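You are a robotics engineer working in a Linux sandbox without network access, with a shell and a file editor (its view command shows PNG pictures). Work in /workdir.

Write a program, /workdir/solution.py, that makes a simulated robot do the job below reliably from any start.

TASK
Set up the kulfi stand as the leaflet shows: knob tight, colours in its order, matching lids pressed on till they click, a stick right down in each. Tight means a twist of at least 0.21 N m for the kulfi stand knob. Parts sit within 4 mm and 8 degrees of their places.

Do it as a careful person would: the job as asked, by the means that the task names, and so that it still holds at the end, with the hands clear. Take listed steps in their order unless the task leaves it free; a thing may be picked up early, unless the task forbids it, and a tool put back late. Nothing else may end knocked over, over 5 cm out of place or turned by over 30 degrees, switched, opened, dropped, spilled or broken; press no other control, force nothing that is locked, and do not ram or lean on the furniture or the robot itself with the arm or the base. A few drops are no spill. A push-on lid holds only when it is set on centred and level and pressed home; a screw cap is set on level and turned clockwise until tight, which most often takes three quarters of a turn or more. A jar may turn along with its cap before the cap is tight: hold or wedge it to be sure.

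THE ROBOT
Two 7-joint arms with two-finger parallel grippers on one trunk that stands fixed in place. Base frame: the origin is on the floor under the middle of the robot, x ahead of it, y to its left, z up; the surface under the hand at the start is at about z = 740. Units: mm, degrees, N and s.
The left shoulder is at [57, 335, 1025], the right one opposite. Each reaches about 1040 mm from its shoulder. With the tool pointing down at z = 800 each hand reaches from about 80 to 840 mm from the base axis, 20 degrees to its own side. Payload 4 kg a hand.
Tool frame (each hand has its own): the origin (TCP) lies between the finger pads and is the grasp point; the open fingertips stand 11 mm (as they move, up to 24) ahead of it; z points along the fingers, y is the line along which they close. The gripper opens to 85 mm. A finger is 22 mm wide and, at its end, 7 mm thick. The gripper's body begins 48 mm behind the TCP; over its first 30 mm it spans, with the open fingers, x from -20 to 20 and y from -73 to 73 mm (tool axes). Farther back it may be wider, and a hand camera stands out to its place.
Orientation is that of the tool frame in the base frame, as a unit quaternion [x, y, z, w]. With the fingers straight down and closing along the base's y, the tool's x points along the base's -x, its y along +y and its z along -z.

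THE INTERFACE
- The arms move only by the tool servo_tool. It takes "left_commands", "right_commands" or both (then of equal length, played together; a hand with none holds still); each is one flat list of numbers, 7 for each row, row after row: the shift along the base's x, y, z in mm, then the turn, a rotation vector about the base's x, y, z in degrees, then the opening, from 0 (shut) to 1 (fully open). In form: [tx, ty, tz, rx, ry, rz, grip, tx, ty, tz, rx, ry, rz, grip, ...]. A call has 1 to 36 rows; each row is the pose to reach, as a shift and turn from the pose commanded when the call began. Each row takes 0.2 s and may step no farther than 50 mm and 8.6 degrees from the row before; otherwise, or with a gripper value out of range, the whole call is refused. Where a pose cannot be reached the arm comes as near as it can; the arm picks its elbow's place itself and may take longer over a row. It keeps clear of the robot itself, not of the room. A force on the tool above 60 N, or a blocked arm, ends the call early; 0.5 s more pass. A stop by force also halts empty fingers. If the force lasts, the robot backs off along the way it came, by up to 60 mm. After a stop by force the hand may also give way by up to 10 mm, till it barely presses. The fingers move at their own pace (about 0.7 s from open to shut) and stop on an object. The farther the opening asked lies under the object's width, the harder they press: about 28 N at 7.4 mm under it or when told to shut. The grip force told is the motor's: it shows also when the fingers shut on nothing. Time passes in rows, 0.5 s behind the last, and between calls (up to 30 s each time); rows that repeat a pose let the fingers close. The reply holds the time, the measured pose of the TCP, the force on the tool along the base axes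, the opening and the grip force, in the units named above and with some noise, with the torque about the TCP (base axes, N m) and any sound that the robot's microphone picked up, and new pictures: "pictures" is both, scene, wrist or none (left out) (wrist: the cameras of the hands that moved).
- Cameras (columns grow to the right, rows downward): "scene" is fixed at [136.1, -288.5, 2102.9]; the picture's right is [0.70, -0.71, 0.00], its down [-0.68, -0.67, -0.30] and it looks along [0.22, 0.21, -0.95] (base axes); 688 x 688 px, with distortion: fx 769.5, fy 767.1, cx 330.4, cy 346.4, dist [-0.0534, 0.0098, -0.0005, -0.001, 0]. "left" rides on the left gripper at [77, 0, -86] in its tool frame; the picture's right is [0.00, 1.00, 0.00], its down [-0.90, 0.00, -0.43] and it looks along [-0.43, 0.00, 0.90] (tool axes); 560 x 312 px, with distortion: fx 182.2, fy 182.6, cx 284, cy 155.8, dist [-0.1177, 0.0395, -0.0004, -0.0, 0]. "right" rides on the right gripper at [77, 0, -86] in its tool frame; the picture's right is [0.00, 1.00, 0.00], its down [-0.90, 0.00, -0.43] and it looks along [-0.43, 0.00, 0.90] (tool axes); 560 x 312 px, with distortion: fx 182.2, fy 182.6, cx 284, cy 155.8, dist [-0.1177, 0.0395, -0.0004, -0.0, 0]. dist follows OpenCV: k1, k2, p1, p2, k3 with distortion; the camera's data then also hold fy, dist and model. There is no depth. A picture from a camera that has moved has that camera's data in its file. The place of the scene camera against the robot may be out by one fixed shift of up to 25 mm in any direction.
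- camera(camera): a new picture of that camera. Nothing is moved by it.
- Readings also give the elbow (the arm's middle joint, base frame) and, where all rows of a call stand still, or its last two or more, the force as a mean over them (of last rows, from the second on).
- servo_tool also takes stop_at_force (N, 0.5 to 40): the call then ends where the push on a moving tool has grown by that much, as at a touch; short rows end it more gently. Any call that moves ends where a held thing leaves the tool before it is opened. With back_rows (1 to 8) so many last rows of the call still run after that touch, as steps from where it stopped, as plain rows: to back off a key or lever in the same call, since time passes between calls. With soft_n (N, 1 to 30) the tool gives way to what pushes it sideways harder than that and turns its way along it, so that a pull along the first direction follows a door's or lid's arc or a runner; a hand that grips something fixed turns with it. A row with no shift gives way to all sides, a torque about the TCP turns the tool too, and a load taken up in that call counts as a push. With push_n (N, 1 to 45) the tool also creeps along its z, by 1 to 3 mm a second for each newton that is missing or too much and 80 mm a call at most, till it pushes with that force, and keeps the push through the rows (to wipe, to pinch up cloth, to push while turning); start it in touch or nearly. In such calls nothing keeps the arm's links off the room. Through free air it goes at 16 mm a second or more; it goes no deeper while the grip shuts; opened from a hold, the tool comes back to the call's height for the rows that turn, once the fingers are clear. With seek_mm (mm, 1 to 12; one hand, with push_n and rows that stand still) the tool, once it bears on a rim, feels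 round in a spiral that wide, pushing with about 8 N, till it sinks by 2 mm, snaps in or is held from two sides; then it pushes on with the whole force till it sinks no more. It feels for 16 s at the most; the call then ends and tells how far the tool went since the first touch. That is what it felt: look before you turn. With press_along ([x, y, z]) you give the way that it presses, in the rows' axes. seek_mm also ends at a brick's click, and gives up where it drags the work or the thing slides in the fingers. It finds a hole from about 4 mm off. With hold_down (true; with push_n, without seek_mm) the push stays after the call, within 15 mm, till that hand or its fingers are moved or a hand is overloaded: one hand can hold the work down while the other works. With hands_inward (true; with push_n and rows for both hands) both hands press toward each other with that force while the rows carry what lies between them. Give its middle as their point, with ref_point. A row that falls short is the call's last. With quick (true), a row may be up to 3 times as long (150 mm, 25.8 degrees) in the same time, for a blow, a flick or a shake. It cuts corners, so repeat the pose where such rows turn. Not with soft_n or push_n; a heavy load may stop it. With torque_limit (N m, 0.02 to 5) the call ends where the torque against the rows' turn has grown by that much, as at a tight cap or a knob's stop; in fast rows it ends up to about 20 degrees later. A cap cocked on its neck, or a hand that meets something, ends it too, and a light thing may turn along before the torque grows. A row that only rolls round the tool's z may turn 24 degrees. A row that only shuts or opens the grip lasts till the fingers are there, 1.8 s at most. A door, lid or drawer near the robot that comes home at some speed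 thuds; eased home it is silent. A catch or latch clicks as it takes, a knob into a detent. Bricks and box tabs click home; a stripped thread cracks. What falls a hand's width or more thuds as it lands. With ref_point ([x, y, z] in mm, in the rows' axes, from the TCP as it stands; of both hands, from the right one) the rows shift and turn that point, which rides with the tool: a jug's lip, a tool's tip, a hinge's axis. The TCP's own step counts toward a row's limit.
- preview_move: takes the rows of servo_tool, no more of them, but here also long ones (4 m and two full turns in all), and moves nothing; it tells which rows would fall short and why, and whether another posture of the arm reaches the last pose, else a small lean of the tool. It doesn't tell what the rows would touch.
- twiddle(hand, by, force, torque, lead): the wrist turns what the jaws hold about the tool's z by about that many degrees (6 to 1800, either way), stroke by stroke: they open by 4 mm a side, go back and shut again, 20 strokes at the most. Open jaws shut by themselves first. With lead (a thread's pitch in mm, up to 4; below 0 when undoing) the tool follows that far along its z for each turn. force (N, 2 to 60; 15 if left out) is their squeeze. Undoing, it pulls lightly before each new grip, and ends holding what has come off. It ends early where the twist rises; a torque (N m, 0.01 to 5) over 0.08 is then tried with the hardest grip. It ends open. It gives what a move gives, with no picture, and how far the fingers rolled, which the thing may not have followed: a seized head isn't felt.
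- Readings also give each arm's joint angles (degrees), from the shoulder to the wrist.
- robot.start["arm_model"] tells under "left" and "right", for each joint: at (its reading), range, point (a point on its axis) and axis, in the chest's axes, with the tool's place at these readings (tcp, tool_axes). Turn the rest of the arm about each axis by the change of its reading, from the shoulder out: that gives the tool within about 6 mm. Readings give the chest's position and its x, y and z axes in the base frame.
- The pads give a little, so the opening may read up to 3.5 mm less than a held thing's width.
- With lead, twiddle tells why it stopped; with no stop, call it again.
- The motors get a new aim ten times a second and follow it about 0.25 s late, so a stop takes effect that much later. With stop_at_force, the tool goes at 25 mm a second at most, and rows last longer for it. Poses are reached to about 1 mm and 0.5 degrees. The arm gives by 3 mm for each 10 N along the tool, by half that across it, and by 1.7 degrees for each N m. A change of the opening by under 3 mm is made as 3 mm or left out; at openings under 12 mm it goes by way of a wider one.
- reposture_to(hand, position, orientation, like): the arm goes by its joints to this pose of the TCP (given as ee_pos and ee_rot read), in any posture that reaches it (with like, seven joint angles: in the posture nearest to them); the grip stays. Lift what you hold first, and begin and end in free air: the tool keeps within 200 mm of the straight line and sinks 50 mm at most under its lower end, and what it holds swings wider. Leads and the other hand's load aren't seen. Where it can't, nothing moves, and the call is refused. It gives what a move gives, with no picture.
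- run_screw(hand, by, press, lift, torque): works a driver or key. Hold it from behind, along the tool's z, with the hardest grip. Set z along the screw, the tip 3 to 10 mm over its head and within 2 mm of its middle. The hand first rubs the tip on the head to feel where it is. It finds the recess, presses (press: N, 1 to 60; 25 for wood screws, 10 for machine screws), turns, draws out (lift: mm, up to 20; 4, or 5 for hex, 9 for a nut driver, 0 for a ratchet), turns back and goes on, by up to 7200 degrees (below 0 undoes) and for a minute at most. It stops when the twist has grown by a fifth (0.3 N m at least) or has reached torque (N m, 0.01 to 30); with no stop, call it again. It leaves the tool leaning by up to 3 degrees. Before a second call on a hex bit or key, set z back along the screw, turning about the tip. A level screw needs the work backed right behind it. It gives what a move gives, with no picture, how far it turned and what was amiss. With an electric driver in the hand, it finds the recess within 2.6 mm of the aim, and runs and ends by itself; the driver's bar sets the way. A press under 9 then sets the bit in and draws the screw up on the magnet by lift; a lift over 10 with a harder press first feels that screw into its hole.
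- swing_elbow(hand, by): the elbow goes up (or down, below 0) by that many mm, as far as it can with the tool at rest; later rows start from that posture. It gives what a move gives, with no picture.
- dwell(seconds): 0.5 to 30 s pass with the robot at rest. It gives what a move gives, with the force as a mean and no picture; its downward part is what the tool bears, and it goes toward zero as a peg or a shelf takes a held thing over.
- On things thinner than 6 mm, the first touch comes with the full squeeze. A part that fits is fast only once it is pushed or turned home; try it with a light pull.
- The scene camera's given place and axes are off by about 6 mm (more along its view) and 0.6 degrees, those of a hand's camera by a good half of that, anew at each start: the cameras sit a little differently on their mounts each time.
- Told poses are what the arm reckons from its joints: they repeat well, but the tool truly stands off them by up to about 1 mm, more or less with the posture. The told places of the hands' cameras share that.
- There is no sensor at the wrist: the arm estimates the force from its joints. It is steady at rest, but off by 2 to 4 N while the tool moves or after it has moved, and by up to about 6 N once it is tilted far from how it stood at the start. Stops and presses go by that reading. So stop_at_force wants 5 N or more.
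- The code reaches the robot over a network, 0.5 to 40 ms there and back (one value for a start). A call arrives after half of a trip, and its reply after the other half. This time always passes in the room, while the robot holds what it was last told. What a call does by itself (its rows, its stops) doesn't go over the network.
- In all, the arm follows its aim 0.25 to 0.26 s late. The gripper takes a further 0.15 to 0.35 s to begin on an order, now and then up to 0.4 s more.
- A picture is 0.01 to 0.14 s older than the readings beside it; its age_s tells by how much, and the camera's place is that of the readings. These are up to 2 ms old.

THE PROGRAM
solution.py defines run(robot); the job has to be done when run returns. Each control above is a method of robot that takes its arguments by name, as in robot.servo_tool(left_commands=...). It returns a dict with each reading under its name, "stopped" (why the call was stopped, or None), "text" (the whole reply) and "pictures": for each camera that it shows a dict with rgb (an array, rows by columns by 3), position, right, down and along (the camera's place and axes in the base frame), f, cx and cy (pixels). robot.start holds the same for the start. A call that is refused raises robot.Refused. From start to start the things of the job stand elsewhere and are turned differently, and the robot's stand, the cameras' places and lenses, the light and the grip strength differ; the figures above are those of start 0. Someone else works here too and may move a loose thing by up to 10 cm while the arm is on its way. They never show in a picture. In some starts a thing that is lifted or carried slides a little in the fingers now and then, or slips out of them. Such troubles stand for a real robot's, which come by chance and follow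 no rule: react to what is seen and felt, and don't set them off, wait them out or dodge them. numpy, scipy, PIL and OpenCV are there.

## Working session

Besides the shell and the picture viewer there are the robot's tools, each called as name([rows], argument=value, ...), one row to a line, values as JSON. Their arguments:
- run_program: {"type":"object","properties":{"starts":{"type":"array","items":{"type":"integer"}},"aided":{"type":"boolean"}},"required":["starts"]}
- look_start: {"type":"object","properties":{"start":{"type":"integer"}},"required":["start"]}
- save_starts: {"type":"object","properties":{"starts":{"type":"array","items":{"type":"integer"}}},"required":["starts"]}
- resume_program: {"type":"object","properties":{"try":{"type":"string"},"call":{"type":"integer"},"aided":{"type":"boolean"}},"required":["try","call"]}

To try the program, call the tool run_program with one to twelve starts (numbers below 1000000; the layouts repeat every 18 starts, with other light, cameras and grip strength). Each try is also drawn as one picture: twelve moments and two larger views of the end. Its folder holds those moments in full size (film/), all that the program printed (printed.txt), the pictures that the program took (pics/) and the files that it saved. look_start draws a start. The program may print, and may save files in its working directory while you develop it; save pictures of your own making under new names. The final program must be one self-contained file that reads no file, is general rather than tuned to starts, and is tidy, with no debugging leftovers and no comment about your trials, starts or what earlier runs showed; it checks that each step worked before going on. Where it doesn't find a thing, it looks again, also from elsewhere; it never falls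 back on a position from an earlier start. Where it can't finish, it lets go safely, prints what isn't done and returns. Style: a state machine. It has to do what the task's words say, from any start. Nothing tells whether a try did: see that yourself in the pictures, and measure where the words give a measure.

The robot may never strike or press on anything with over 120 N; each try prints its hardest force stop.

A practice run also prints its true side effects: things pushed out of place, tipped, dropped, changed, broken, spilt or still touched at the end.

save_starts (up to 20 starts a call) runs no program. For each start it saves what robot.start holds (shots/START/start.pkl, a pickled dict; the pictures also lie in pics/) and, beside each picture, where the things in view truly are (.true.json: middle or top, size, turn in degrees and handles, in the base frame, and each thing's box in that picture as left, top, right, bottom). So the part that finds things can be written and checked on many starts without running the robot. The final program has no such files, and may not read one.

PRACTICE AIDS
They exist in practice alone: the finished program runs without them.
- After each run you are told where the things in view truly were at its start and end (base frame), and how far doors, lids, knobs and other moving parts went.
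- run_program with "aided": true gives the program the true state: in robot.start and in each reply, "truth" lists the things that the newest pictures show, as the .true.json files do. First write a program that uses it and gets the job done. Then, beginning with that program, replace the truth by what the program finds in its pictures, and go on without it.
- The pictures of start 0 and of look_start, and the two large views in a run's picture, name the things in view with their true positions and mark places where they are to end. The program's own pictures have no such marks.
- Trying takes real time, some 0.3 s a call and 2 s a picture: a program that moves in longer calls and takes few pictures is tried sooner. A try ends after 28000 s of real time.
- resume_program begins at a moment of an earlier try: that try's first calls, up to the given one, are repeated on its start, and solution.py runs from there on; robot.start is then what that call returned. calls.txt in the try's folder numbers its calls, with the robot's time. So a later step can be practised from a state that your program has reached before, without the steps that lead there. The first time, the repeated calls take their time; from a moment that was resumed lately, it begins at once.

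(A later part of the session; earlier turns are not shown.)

View /workdir/v/a.png

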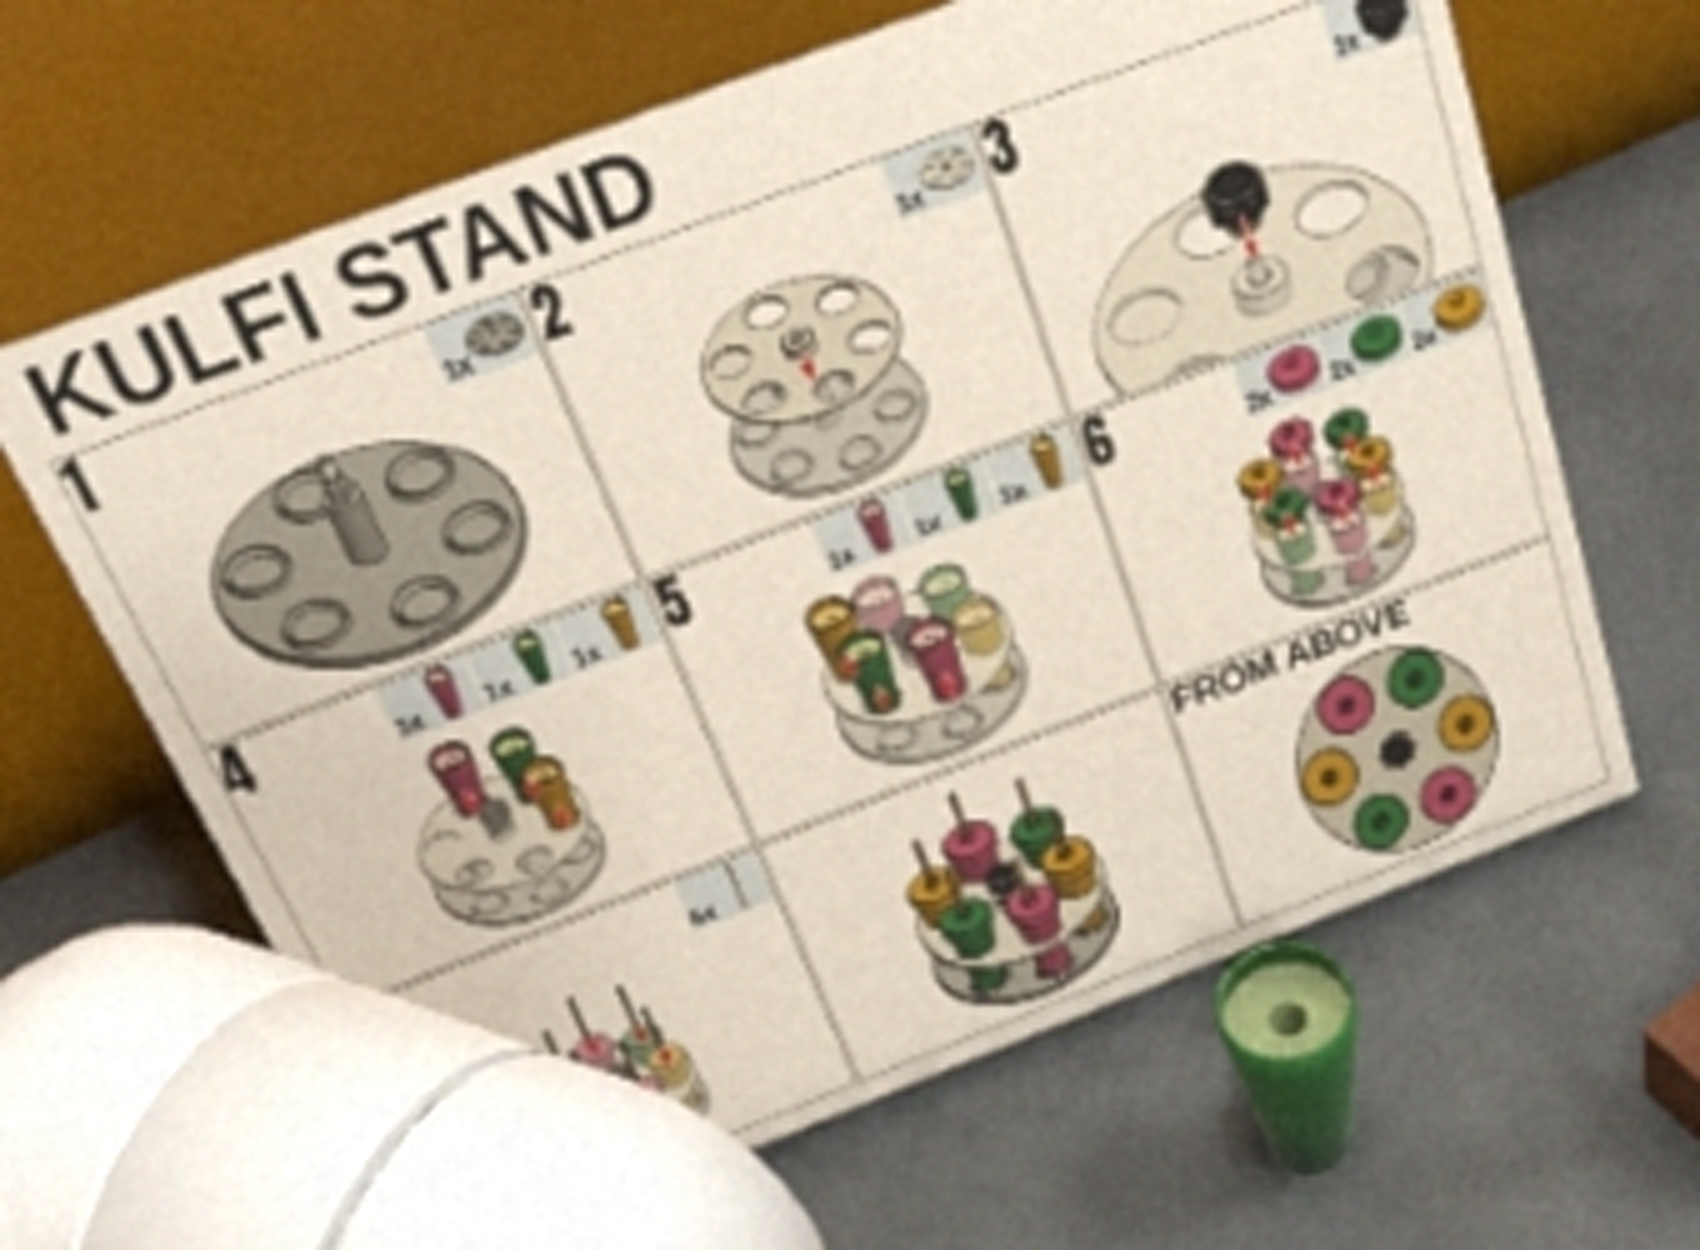

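View /workdir/v/b.png

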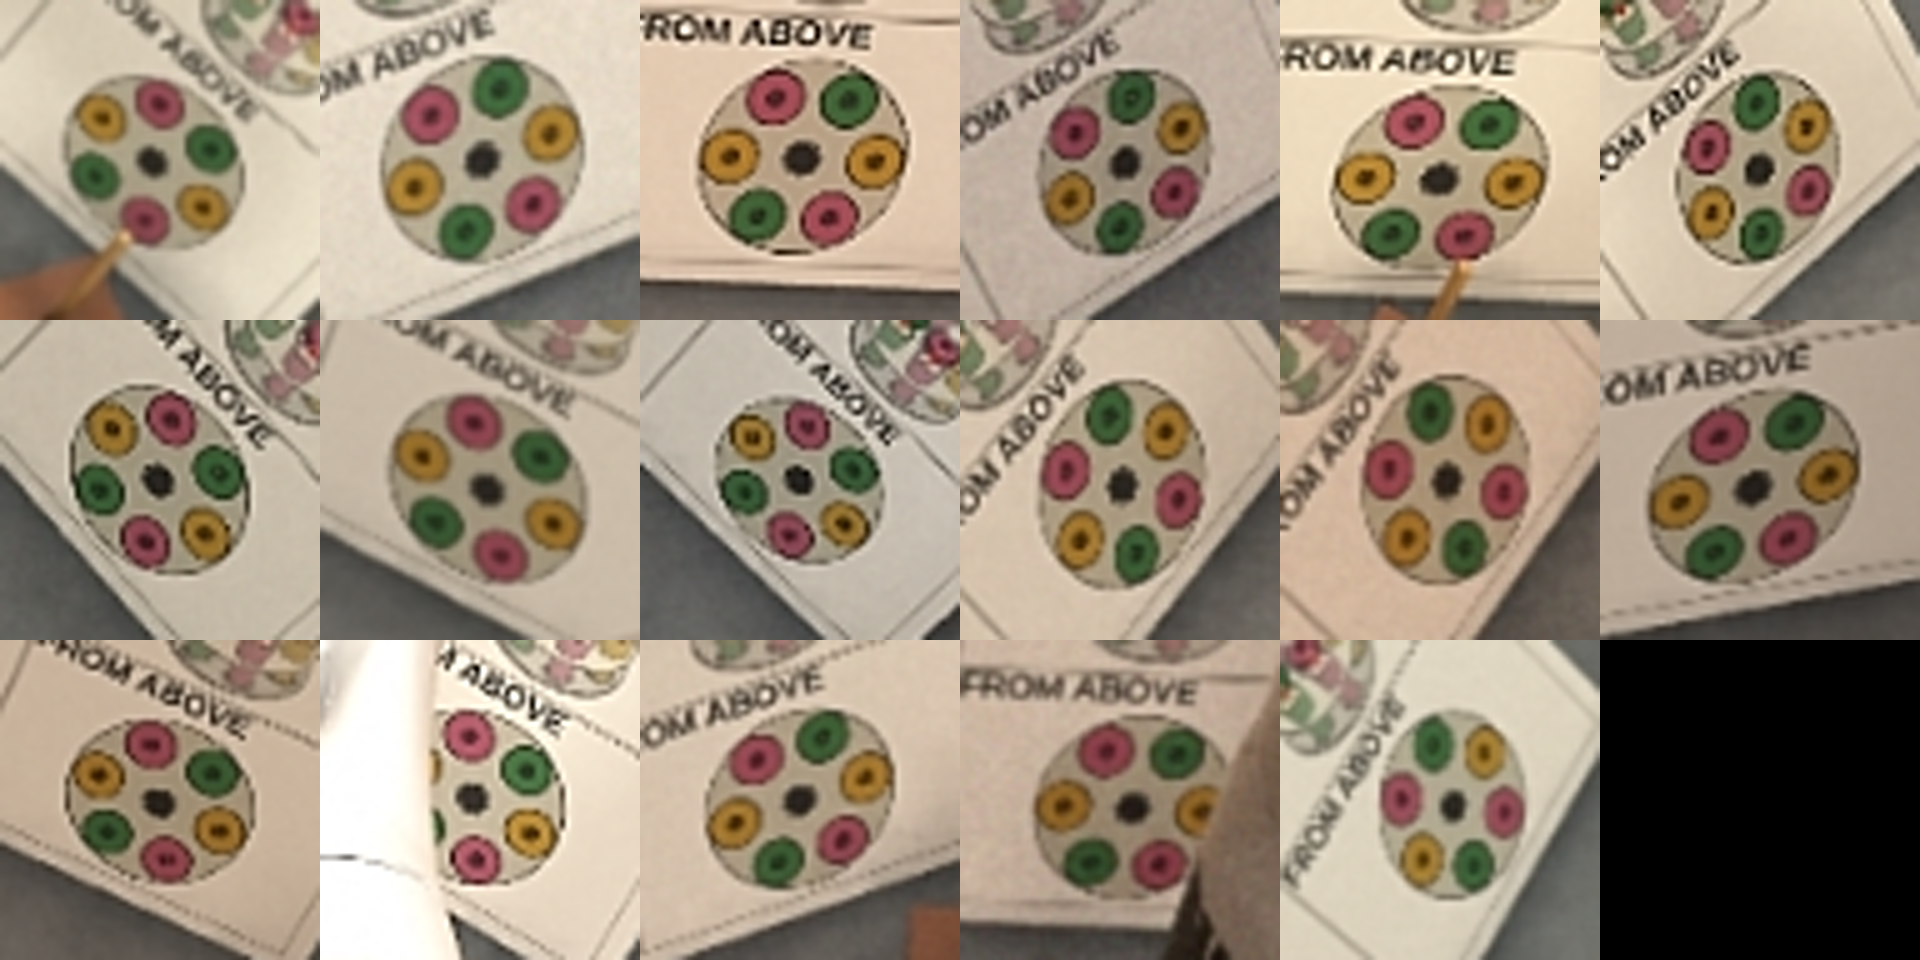

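```bash
cd /workdir; python3 -c "
import json,numpy as np
for i in range(18):
    seen={}
    for c in ['scene','left','right']:
        for t in json.load(open(f'shots/{i}/pics/000_{c}.true.json'))['things']:
            seen[(t['name'],tuple(t['centre']))]=t
    d={}
    for k,t in sorted(seen.items()): d.setdefault(t['name'],[]).append(t)
    f=lambda t:'(%d,%d)'%tuple(t['centre'][:2])
    s=d['kulfi stand'][0]
    print(i,'stand',f(s),s['yaw'],s['foot_top_z'],'plate',f(d['holed kulfi plate'][0]),'knob',f(d['kulfi stand knob'][0]),'sticks',f(d['kulfi stick'][0]),f(d['kulfi stick'][-1]),d['kulfi stick'][0]['yaw'],[t['tilt'] for t in d['kulfi stick']],'moulds',' '.join(f(t) for t in d['filled kulfi mould']), set(d)-{'kulfi stand','holed kulfi plate','kulfi stand knob','kulfi stick','filled kulfi mould','kulfi mould lid'})
import pickle
for i in range(18):
    s=pickle.load(open(f'shots/{i}/start.pkl','rb'))
    print(i,s['left_ee_pos'],s['right_ee_pos'],s['left_ee_rot'],s['left_joint angles'],s['pictures']['scene']['position'],s['pictures']['scene']['f'],s['pictures']['left']['f'],s['pictures']['left']['cx'],s['pictures']['left']['cy'],s['chest position'])
"
```

```text
0 stand (540,-43) -93.0 [740.0, 821.0] plate (541,195) knob (391,-119) sticks (585,-442) (679,-265) -118.0 [0, 1, 2, 0, 1, 0] moulds (279,263) (320,168) (352,271) (353,32) (395,140) (452,352) set()
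1 stand (576,39) -95.0 [740.0, 821.0] plate (674,364) knob (408,-47) sticks (720,-71) (769,-265) -76.0 [0, 1, 0, 2, 1, 0] moulds (420,312) (434,163) (440,404) (487,317) (521,201) (779,57) set()
2 stand (603,-18) -90.0 [740.0, 821.0] plate (718,204) knob (475,-99) sticks (681,-160) (743,-350) -72.0 [0, 1, 0, 2, 1, 0] moulds (386,-215) (414,174) (418,-80) (464,72) (491,385) (533,205) set()
3 stand (512,-76) -92.0 [740.0, 821.0] plate (566,153) knob (380,-175) sticks (617,-269) (632,-468) -86.0 [0, 1, 0, 2, 1, 0] moulds (314,-60) (339,181) (355,80) (360,285) (406,164) (473,308) set()
4 stand (566,57) -84.0 [740.0, 821.0] plate (716,323) knob (385,101) sticks (635,-327) (742,-158) -122.0 [0, 1, 2, 0, 1, 0] moulds (352,41) (358,373) (434,417) (444,273) (456,209) (476,346) set()
5 stand (446,80) -91.0 [740.0, 821.0] plate (568,344) knob (264,117) sticks (599,-1) (630,-199) -81.0 [0, 1, 0, 2, 1, 0] moulds (246,326) (273,188) (321,328) (380,241) (389,353) (398,469) set()
6 stand (563,-75) -94.0 [740.0, 821.0] plate (613,225) knob (420,-93) sticks (675,-220) (729,-412) -74.0 [0, 1, 0, 2, 1, 0] moulds (355,-76) (378,235) (398,149) (415,51) (444,217) (569,59) set()
7 stand (625,29) -91.0 [740.0, 821.0] plate (698,335) knob (420,-4) sticks (697,-132) (794,-307) -61.0 [0, 1, 0, 2, 1, 0] moulds (408,106) (431,184) (431,341) (439,269) (563,414) (573,170) set()
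8 stand (620,-20) -90.0 [740.0, 821.0] plate (701,201) knob (407,-31) sticks (694,-421) (727,-224) -100.0 [0, 1, 2, 0, 1, 0] moulds (440,377) (446,187) (462,66) (468,263) (473,-18) (555,401) set()
9 stand (542,-34) -82.0 [740.0, 821.0] plate (613,256) knob (343,-144) sticks (607,-203) (647,-399) -79.0 [0, 1, 0, 2, 1, 0] moulds (324,99) (337,312) (342,219) (381,-57) (415,114) (433,187) set()
10 stand (562,-52) -89.0 [740.0, 821.0] plate (675,164) knob (420,9) sticks (643,-259) (675,-456) -81.0 [0, 1, 0, 2, 1, 0] moulds (354,19) (397,-94) (431,148) (462,318) (488,240) (502,134) set()
11 stand (570,80) -90.0 [740.0, 821.0] plate (679,380) knob (413,38) sticks (669,-95) (692,-294) -83.0 [0, 1, 0, 2, 1, 0] moulds (328,288) (378,465) (411,130) (443,392) (515,327) (528,237) set()
12 stand (516,-41) -95.0 [740.0, 821.0] plate (565,188) knob (355,-24) sticks (559,-284) (663,-455) -59.0 [0, 1, 0, 2, 1, 0] moulds (282,-48) (313,287) (337,40) (373,145) (389,248) (434,360) set()
13 stand (513,-24) -85.0 [740.0, 821.0] plate (584,240) knob (375,-125) sticks (532,-402) (636,-231) -121.0 [0, 1, 2, 0, 1, 0] moulds (337,49) (343,129) (364,291) (418,164) (496,404) (666,60) set()
14 stand (607,42) -86.0 [740.0, 821.0] plate (669,316) knob (457,-29) sticks (687,-335) (738,-142) -105.0 [0, 1, 2, 0, 1, 0] moulds (368,220) (392,377) (418,128) (433,211) (476,296) (477,372) set()
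15 stand (508,-21) -88.0 [740.0, 821.0] plate (586,237) knob (348,-44) sticks (615,-381) (692,-196) -113.0 [0, 1, 2, 0, 1, 0] moulds (336,133) (346,44) (360,233) (367,377) (419,298) (645,-24) set()
16 stand (540,-13) -101.0 [740.0, 821.0] plate (618,217) knob (296,22) sticks (587,-401) (628,-205) -102.0 [0, 1, 2, 0, 1, 0] moulds (344,108) (345,214) (373,38) (377,342) (453,176) (467,275) set()
17 stand (607,52) -83.0 [740.0, 821.0] plate (704,329) knob (446,107) sticks (684,-117) (696,-317) -87.0 [0, 1, 0, 2, 1, 0] moulds (403,338) (425,195) (433,265) (489,414) (499,336) (510,194) set()
0 [508.1, 301.5, 1047.2] [522.1, -150.0, 1013.0] [-0.001, 1.0, 0.0, 0.001] [-32.6, 30.8, -60.6, 80.9, 26.7, 83.5, 152.5] [ 136.1 -288.5 2102.9] 769.5 182.2 284.0 155.8 [-0.0, 0.0, 1024.7]
1 [466.5, 278.6, 1070.3] [449.6, -95.7, 1082.3] [0.0, 1.0, 0.0, 0.0] [136.1, -44.7, 80.1, 87.7, 44.5, 98.6, 128.5] [ 244.5  228.9 1729.3] 695.5 182.2 284.0 155.8 [0.0, 0.0, 1024.8]
2 [531.5, 114.5, 1001.4] [493.9, -228.5, 1062.6] [0.0, 1.0, 0.0, 0.001] [6.9, 34.0, -31.7, 72.9, 17.5, 77.7, 142.2] [ 192.    46.3 1760.3] 687.5 182.2 284.0 155.8 [-0.0, -0.0, 1024.7]
3 [433.9, 152.4, 1101.6] [444.5, -313.2, 1076.4] [0.0, 1.0, 0.0, 0.001] [4.4, 16.0, -28.9, 79.5, 7.7, 86.3, 147.2] [ 199.7  103.4 1784.8] 610.6 182.2 284.0 155.8 [0.0, -0.2, 1024.9]
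4 [471.5, 270.8, 1028.9] [517.7, -165.2, 1026.9] [-0.001, 1.0, 0.0, 0.001] [-35.4, 30.4, -68.9, 89.6, 28.7, 79.8, 143.9] [ 323.1   61.7 1784.1] 649.3 182.2 284.0 155.8 [0.1, -0.0, 1024.8]
5 [459.9, 425.7, 1084.2] [374.9, 31.0, 1104.7] [0.0, 1.0, 0.0, 0.0] [21.7, 16.5, 48.4, 84.9, -12.3, 84.2, -153.3] [ 287.3  199.2 1786.5] 564.2 182.2 284.0 155.8 [-0.1, -0.1, 1024.9]
6 [442.7, 122.7, 1055.1] [296.7, -584.7, 1095.9] [0.0, 1.0, 0.0, 0.0] [3.6, 21.3, -36.1, 82.8, 12.6, 79.9, 140.0] [ 240.4 -416.6 2172.3] 854.8 182.2 284.0 155.8 [-0.1, -0.0, 1024.8]
7 [572.7, 378.8, 999.9] [537.5, -79.6, 1003.8] [0.0, 1.0, 0.0, 0.0] [19.1, 34.1, 43.9, 75.7, -23.3, 79.2, -155.9] [ 217.9 -129.1 2107.4] 889.3 182.2 284.0 155.8 [0.0, 0.1, 1024.8]
8 [475.6, 261.7, 1050.9] [518.8, -162.0, 1001.9] [-0.001, 1.0, 0.0, 0.0] [-22.6, 21.7, -46.1, 85.7, 15.8, 79.3, 155.6] [ 257.9 -243.8 2144.9] 743.8 182.2 284.0 155.8 [-0.0, -0.0, 1024.9]
9 [507.8, 193.4, 1017.3] [489.9, -236.0, 1017.6] [0.0, 1.0, 0.0, 0.0] [-15.0, 32.7, -54.2, 81.2, 26.5, 79.4, 140.3] [ 295.9  123.7 1840.6] 681.5 182.2 284.0 155.8 [-0.1, -0.1, 1024.7]
10 [409.5, 209.2, 1087.9] [486.1, -242.8, 1045.8] [0.0, 1.0, 0.0, 0.0] [-35.7, 27.1, -83.9, 88.5, 26.9, 88.6, 131.8] [ 370.5   87.1 1789.1] 648.7 182.2 284.0 155.8 [-0.1, 0.0, 1025.0]
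11 [467.7, 417.6, 1066.2] [372.2, -53.6, 1055.9] [0.0, 1.0, 0.0, 0.001] [23.5, 18.1, 49.6, 86.7, -13.8, 81.5, -153.2] [ 334.   116.2 1797.5] 685.4 182.2 284.0 155.8 [0.1, -0.1, 1024.9]
12 [517.8, 164.5, 1027.0] [487.4, -242.3, 1011.2] [0.0, 1.0, 0.001, -0.001] [-4.7, 31.2, -42.1, 76.1, 20.7, 80.5, 143.3] [ 294.6 -147.2 1849.9] 604.4 182.2 284.0 155.8 [0.0, 0.2, 1024.9]
13 [476.1, 260.4, 1081.5] [529.6, -121.7, 1008.4] [0.001, 1.0, 0.0, 0.0] [-7.2, 16.8, -22.9, 81.5, 6.4, 83.0, 164.5] [ -68.9  113.4 2069.5] 851.4 182.2 284.0 155.8 [-0.1, 0.0, 1024.8]
14 [440.4, 318.2, 1103.8] [535.9, -83.7, 996.7] [0.0, 1.0, 0.001, 0.0] [48.8, 12.8, 60.3, 87.2, -11.1, 86.4, -168.4] [  87.5 -244.8 2049.4] 789.1 182.2 284.0 155.8 [-0.1, 0.1, 1024.8]
15 [498.2, 218.2, 1020.3] [415.5, -196.2, 1080.5] [-0.002, 1.0, -0.001, 0.001] [-8.5, 24.6, -34.2, 84.6, 14.0, 75.0, 152.9] [ 293.9   40.  1796.9] 612.1 182.2 284.0 155.8 [0.0, 0.1, 1024.9]
16 [521.5, 348.1, 1015.8] [506.4, -196.7, 1017.4] [-0.001, 1.0, 0.0, 0.0] [29.6, 27.2, 49.9, 85.2, -21.0, 77.3, -158.2] [ 115.   -12.2 1775.6] 665.6 182.2 284.0 155.8 [-0.1, 0.2, 1024.5]
17 [458.1, 393.5, 1036.2] [528.7, -125.6, 1025.3] [0.001, 1.0, 0.0, 0.002] [38.9, 22.4, 68.6, 93.9, -21.3, 78.2, -147.4] [ 446.6  337.3 1786. ] 588.0 182.2 284.0 155.8 [0.1, -0.1, 1024.9]
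```

look_start(start=6)

```text
time: 0.0
left_ee_pos: [442.7, 122.7, 1055.1]
left_ee_rot: [0.0, 1.0, 0.0, 0.0]
left_ft_force: [0.0, 0.0, 0.0]
left_moment: [0.0, 0.0, 0.0]
left_gripper_width: 85.2
left_gripper_force: 0.1
left_joint angles: [3.6, 21.3, -36.1, 82.8, 12.6, 79.9, 140.0]
left_elbow: [210.0, 327.0, 1418.1]
right_ee_pos: [296.7, -584.7, 1095.9]
right_ee_rot: [0.0, 1.0, 0.0, 0.001]
right_ft_force: [0.0, 0.0, 0.0]
right_moment: [0.0, 0.0, 0.0]
right_gripper_width: 85.2
right_gripper_force: 0.2
right_joint angles: [-48.0, 4.9, -0.7, 92.2, 0.0, 82.9, -132.7]
right_elbow: [80.1, -359.9, 1444.0]
chest position: [-0.1, -0.0, 1024.8]
chest axes: [[1.0, 0.0, 0.0], [0.0, 1.0, 0.0], [0.0, 0.0, 1.0]]
pictures: runs/002_start6/pics/000_scene.png, runs/002_start6/pics/000_right.png, runs/002_start6/pics/000_left.png
```

View /workdir/runs/002_start6/pics/000_scene.png

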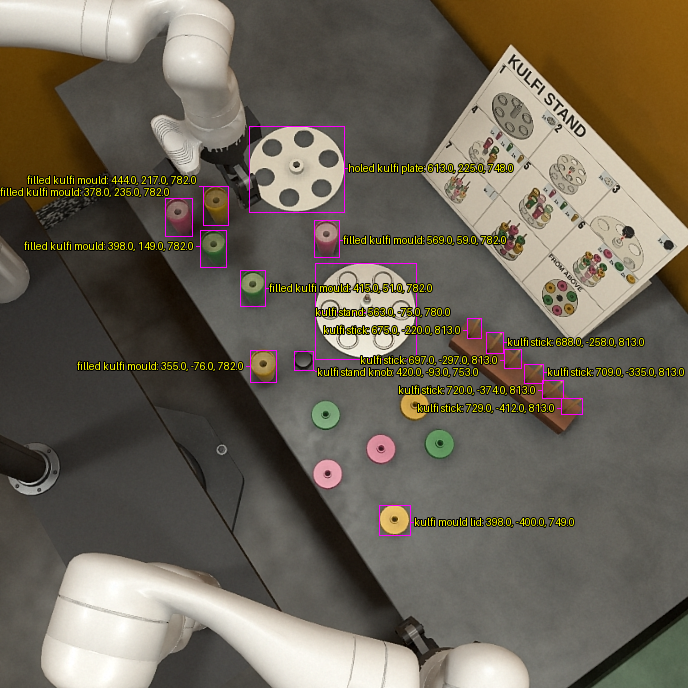

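```bash
mkdir -p /workdir/dev; cd /workdir/dev; cat > base.py <<'EOF'
import math, pickle
import numpy as np, cv2
from scipy.spatial.transform import Rotation as Rot

DOWN = Rot.from_quat([0, 1, 0, 0])
def down(yaw=0.0, pitch=0.0):
    return Rot.from_euler('z', yaw, degrees=True) * Rot.from_euler('y', pitch, degrees=True) * DOWN

class Bot:
    def __init__(s, robot):
        s.r = robot; s.last = robot.start; s.n = 0
        s.grip = {h: min(1.0, robot.start[h + '_gripper_width'] / 85.0) for h in ('left', 'right')}
        s.shots = []
    def pos(s, h): return np.array(s.last[h + '_ee_pos'], float)
    def rot(s, h): return Rot.from_quat(s.last[h + '_ee_rot'])
    def show(s, h, tag=''):
        l = s.last
        print(tag, 't=%.1f' % l['time'], h, 'pos', l[h + '_ee_pos'], 'rv', np.round((s.rot(h) * DOWN.inv()).as_rotvec(degrees=True), 1), 'F', l[h + '_ft_force'], 'M', l[h + '_moment'], 'w', l[h + '_gripper_width'], 'gf', l[h + '_gripper_force'], 'stop', l['stopped'], {k: v for k, v in l.items() if not k.startswith(('left', 'right', 'chest', 'pictures', 'text', 'time', 'stopped', 'truth', 'arm_model'))})
    def rows(s, h, rows, **kw):
        s.last = s.r.servo_tool(**{h + '_commands': [float(v) for r in rows for v in r]}, **kw)
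        s.grip[h] = rows[-1][6]
        return s.last
    def go(s, h, p=None, R=None, g=None, step=40.0, turn=8.0, hold=0, **kw):
        for _ in range(4):
            d = np.zeros(3) if p is None else np.array(p, float) - s.pos(h)
            rv = np.zeros(3) if R is None else (R * s.rot(h).inv()).as_rotvec(degrees=True)
            g = s.grip[h] if g is None else g
            n = max(1, math.ceil(np.linalg.norm(d) / step), math.ceil(np.linalg.norm(rv) / turn))
            rows = [list(d * k / n) + list(rv * k / n) + [g] for k in range(1, n + 1)]
            rows += [rows[-1]] * hold
            s.rows(h, rows[:36], **kw)
            if len(rows) <= 36 or s.last['stopped']: break
        return s.last
    def setgrip(s, h, w):
        return s.rows(h, [[0] * 6 + [min(1, w / 85.0)]])
    def pic(s, c, tag=''):
        r = s.r.camera(camera=c)
        p = r['pictures'][c]
        s.shots.append(dict(tag=tag, cam=c, pic=p, read={k: v for k, v in s.last.items() if k != 'pictures'}))
        return p
    def save(s, name='shots.pkl'):
        pickle.dump(s.shots, open(name, 'wb'))
EOF
cat > e1.py <<'EOF'
def run(robot):
    b = Bot(robot)
    def view(h, target, dist, yaw, pitch, tag):
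        R = down(yaw, pitch)
        cam = np.array([77, 0, -86.]); al = np.array([-0.43, 0, 0.9])
        p = np.array(target) - R.apply(cam + al * dist)
        b.go(h, p, R, hold=1); b.show(h, tag); b.pic(h, tag)
    b.go('left', [400, 500, 1050], down())
    b.go('right', [350, -500, 1050], down())
    print(b.last['text'])
    r = robot.camera(camera='scene'); print(r['text'], r.keys())
    b.go('left', [613, 225, 1000], down())
    b.go('left', [613+50, 225, 810], down(), hold=1); b.pic('left','plate top')
    b.go('left', [613, 225, 785], down(), hold=1); b.pic('left','plate')
    b.go('left', [613, 225, 850], down())
    view('left', [613,225,750], 150, 0, -30, 'plate side')
    b.go('left', [613, 225, 1000], down())
    b.go('left', [569, 59, 900], down())
    b.go('left', [569, 59, 850], down(), hold=1); b.pic('left','mould')
    b.go('left', [569+70, 59, 850], down(), hold=1); b.pic('left','mould top')
    b.go('left', [400, 500, 1050], down())
    b.go('right', [563, -75, 1000], down())
    b.go('right', [563, -75, 900], down(), hold=1); b.pic('right','stand')
    b.go('right', [563, -75, 835], down(), hold=1); b.pic('right','stand')
    b.go('right', [563+70, -75, 815], down(), hold=1); b.pic('right','stand top')
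    b.go('right', [563, -75, 900], down())
    view('right', [563,-75,800], 140, 30, -35, 'stand side')
    b.go('right', [563, -75, 950], down())
    b.go('right', [420, -93, 900], down(90))
    b.go('right', [420, -93, 800], down(90), hold=1); b.pic('right','knob')
    view('right', [420,-93,753], 130, 90, -35, 'knob side')
    b.go('right', [420, -93, 900], down(90))
    b.go('right', [398, -400, 900], down())
    b.go('right', [398, -400, 780], down(), hold=1); b.pic('right','lid')
    view('right', [398,-400,750], 130, 0, -35, 'lid side')
    b.go('right', [398, -400, 950], down())
    b.go('right', [697, -297, 950], down(16))
    b.go('right', [697, -297, 905], down(16), hold=1); b.pic('right','sticks')
    b.go('right', [647, -297, 950], down(16))
    view('right', [697,-297,810], 200, 16, -35, 'sticks side')
    b.go('right', [398, -400, 1000], down())
    b.save()
EOF
cat base.py e1.py > ../solution.py
```

```text
(no output)
```

run_program(starts=[6], aided=true)

```text
start 6: the program ran to its end; ended at 64 s after 48 calls; force stops 0; side effects: ku mould on the floor; picture: runs/003_start6/film.png
truly, at the start (base frame, mm): kulfi stand middle [563.0, -75.0, 780.0], turned -94.0 degrees; holed kulfi plate middle [613.0, 225.0, 748.0], turned -136.0 degrees; filled kulfi mould middle [355.0, -76.0, 782.0], turned -96.0 degrees; kulfi stick middle [675.0, -220.0, 813.0], turned -74.0 degrees; filled kulfi mould middle [398.0, 149.0, 782.0], turned 69.0 degrees; kulfi stick middle [688.0, -258.0, 813.0], turned -74.0 degrees; filled kulfi mould middle [378.0, 235.0, 782.0], turned -11.0 degrees; kulfi stick middle [697.0, -297.0, 813.0], turned -74.0 degrees; filled kulfi mould middle [444.0, 217.0, 782.0], turned -90.0 degrees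; kulfi stick middle [709.0, -335.0, 813.0], turned -74.0 degrees; filled kulfi mould middle [415.0, 51.0, 782.0], turned -109.0 degrees; kulfi stick middle [720.0, -374.0, 813.0], turned -74.0 degrees; filled kulfi mould middle [569.0, 59.0, 782.0], turned -89.0 degrees; kulfi stick middle [729.0, -412.0, 813.0], turned -74.0 degrees; kulfi stand knob middle [420.0, -93.0, 753.0], turned -143.0 degrees; kulfi mould lid middle [398.0, -400.0, 749.0], turned 105.0 degrees
truly, at the end (base frame, mm): kulfi stand middle [563.0, -75.0, 780.0], turned -94.0 degrees; holed kulfi plate middle [613.0, 225.0, 748.0], turned -136.0 degrees; kulfi stick middle [675.0, -220.0, 813.0], turned -74.0 degrees; filled kulfi mould middle [398.0, 149.0, 782.0], turned 69.0 degrees; kulfi stick middle [688.0, -258.0, 813.0], turned -74.0 degrees; filled kulfi mould middle [378.0, 235.0, 782.0], turned -11.0 degrees; kulfi stick middle [697.0, -297.0, 813.0], turned -74.0 degrees; filled kulfi mould middle [444.0, 217.0, 782.0], turned -90.0 degrees; kulfi stick middle [709.0, -335.0, 813.0], turned -74.0 degrees; filled kulfi mould middle [415.0, 51.0, 782.0], turned -109.0 degrees; kulfi stick middle [720.0, -374.0, 813.0], turned -74.0 degrees; filled kulfi mould middle [569.0, 59.0, 782.0], turned -89.0 degrees; kulfi stick middle [729.0, -412.0, 813.0], turned -74.0 degrees; kulfi stand knob middle [420.0, -93.0, 753.0], turned -143.0 degrees; kulfi mould lid middle [398.0, -400.0, 749.0], turned 105.0 degrees; kulfi mould lid middle [401.0, -193.0, 749.0], turned 109.0 degrees
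time: 4.2
left_ee_pos: [399.7, 500.6, 1050.1]
left_ee_rot: [0.0, 1.0, 0.0, 0.0]
left_ft_force: [-0.7, 1.4, -0.7]
left_moment: [-0.28, -0.08, 0.13]
left_gripper_width: 85.2
left_gripper_force: 0.0
left_joint angles: [-78.8, 29.6, -80.9, 92.6, 29.5, 83.2, 175.5]
left_elbow: [89.0, 530.9, 1394.1]
right_ee_pos: [349.5, -499.7, 1049.7]
right_ee_rot: [0.0, 1.0, -0.001, -0.001]
right_ft_force: [0.7, 1.0, -0.4]
right_moment: [0.01, 0.2, 0.04]
right_gripper_width: 85.2
right_gripper_force: 0.2
right_joint angles: [-37.3, 4.8, -7.5, 100.9, 0.8, 74.4, -150.4]
right_elbow: [83.8, -355.0, 1444.2]
right joints allow a turn about the tool's z of: [20.0, -330.0]
chest position: [-0.1, -0.0, 1024.8]
chest axes: [[1.0, 0.0, 0.0], [0.0, 1.0, 0.0], [0.0, 0.0, 1.0]]
taken dict_keys(['stopped', 'text', 'taken', 'truth', 'pictures'])
plate side t=12.3 left pos [599.2, 225.0, 799.1] rv [  0.1 -29.8   0.1] F [-1.0, 2.0, -0.8] M [-0.33, -0.09, -0.06] w 85.2 gf 0.0 stop None {}
stand side t=34.3 right pos [555.7, -79.2, 842.1] rv [  8.9 -34.4  29.1] F [-2.0, 1.5, -0.7] M [-0.15, -0.21, -0.11] w 85.2 gf 0.1 stop None {}
knob side t=42.9 right pos [421.0, -93.7, 791.6] rv [ 27.5 -27.6  87.2] F [-0.3, 1.2, -3.1] M [0.21, 0.2, 0.03] w 85.2 gf 0.1 stop None {'heard': 'thud, thud'}
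lid side t=52.6 right pos [398.2, -399.2, 785.0] rv [ -0.1 -19.5   0.1] F [-1.6, 0.8, -1.7] M [-0.13, -0.33, -0.02] w 85.2 gf 0.1 stop None {}
sticks side t=61.8 right pos [638.3, -313.9, 882.3] rv [  4.8 -34.3  15.4] F [-2.1, 1.3, -1.0] M [-0.01, -0.33, -0.07] w 85.2 gf 0.0 stop None {}
```

```bash
cd /workdir; ls runs/003_start6 runs/003_start6/pics; cat > dev/mont.py <<'EOF'
import sys,cv2,numpy as np
def mont(ims,out,cols=3,scale=1.0):
    ims=[cv2.resize(i,None,fx=scale,fy=scale,interpolation=cv2.INTER_CUBIC) for i in ims]
    H=max(i.shape[0] for i in ims);W=max(i.shape[1] for i in ims)
    rows=(len(ims)+cols-1)//cols
    o=np.zeros((rows*H,cols*W,3),np.uint8)
    for k,i in enumerate(ims):
        o[k//cols*H:k//cols*H+i.shape[0],k%cols*W:k%cols*W+i.shape[1]]=i
    cv2.imwrite(out,o)
if __name__=='__main__':
    mont([cv2.imread(f) for f in sys.argv[4:]],sys.argv[1],int(sys.argv[2]),float(sys.argv[3]))
EOF
python3 dev/mont.py v/a.png 2 1.8 $(ls runs/003_start6/pics/*_left.png | tail -5); python3 dev/mont.py v/b.png 2 1.8 $(ls runs/003_start6/pics/*_right.png | tail -10 | head -4);  python3 dev/mont.py v/c.png 2 1.8 $(ls runs/003_start6/pics/*_right.png | tail -6)
```

```text
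runs/003_start6:
calls.txt
film
film.png
pics
printed.txt
shots.pkl
solution.py

runs/003_start6/pics:
000_left.json
000_left.png
000_right.json
000_right.png
000_scene.json
000_scene.png
003_scene.json
003_scene.png
006_left.json
006_left.png
009_left.json
009_left.png
012_left.json
012_left.png
017_left.json
017_left.png
019_left.json
019_left.png
025_right.json
025_right.png
027_right.json
027_right.png
029_right.json
029_right.png
033_right.json
033_right.png
038_right.json
038_right.png
040_right.json
040_right.png
046_right.json
046_right.png
048_right.json
048_right.png
053_right.json
053_right.png
056_right.json
056_right.png
```

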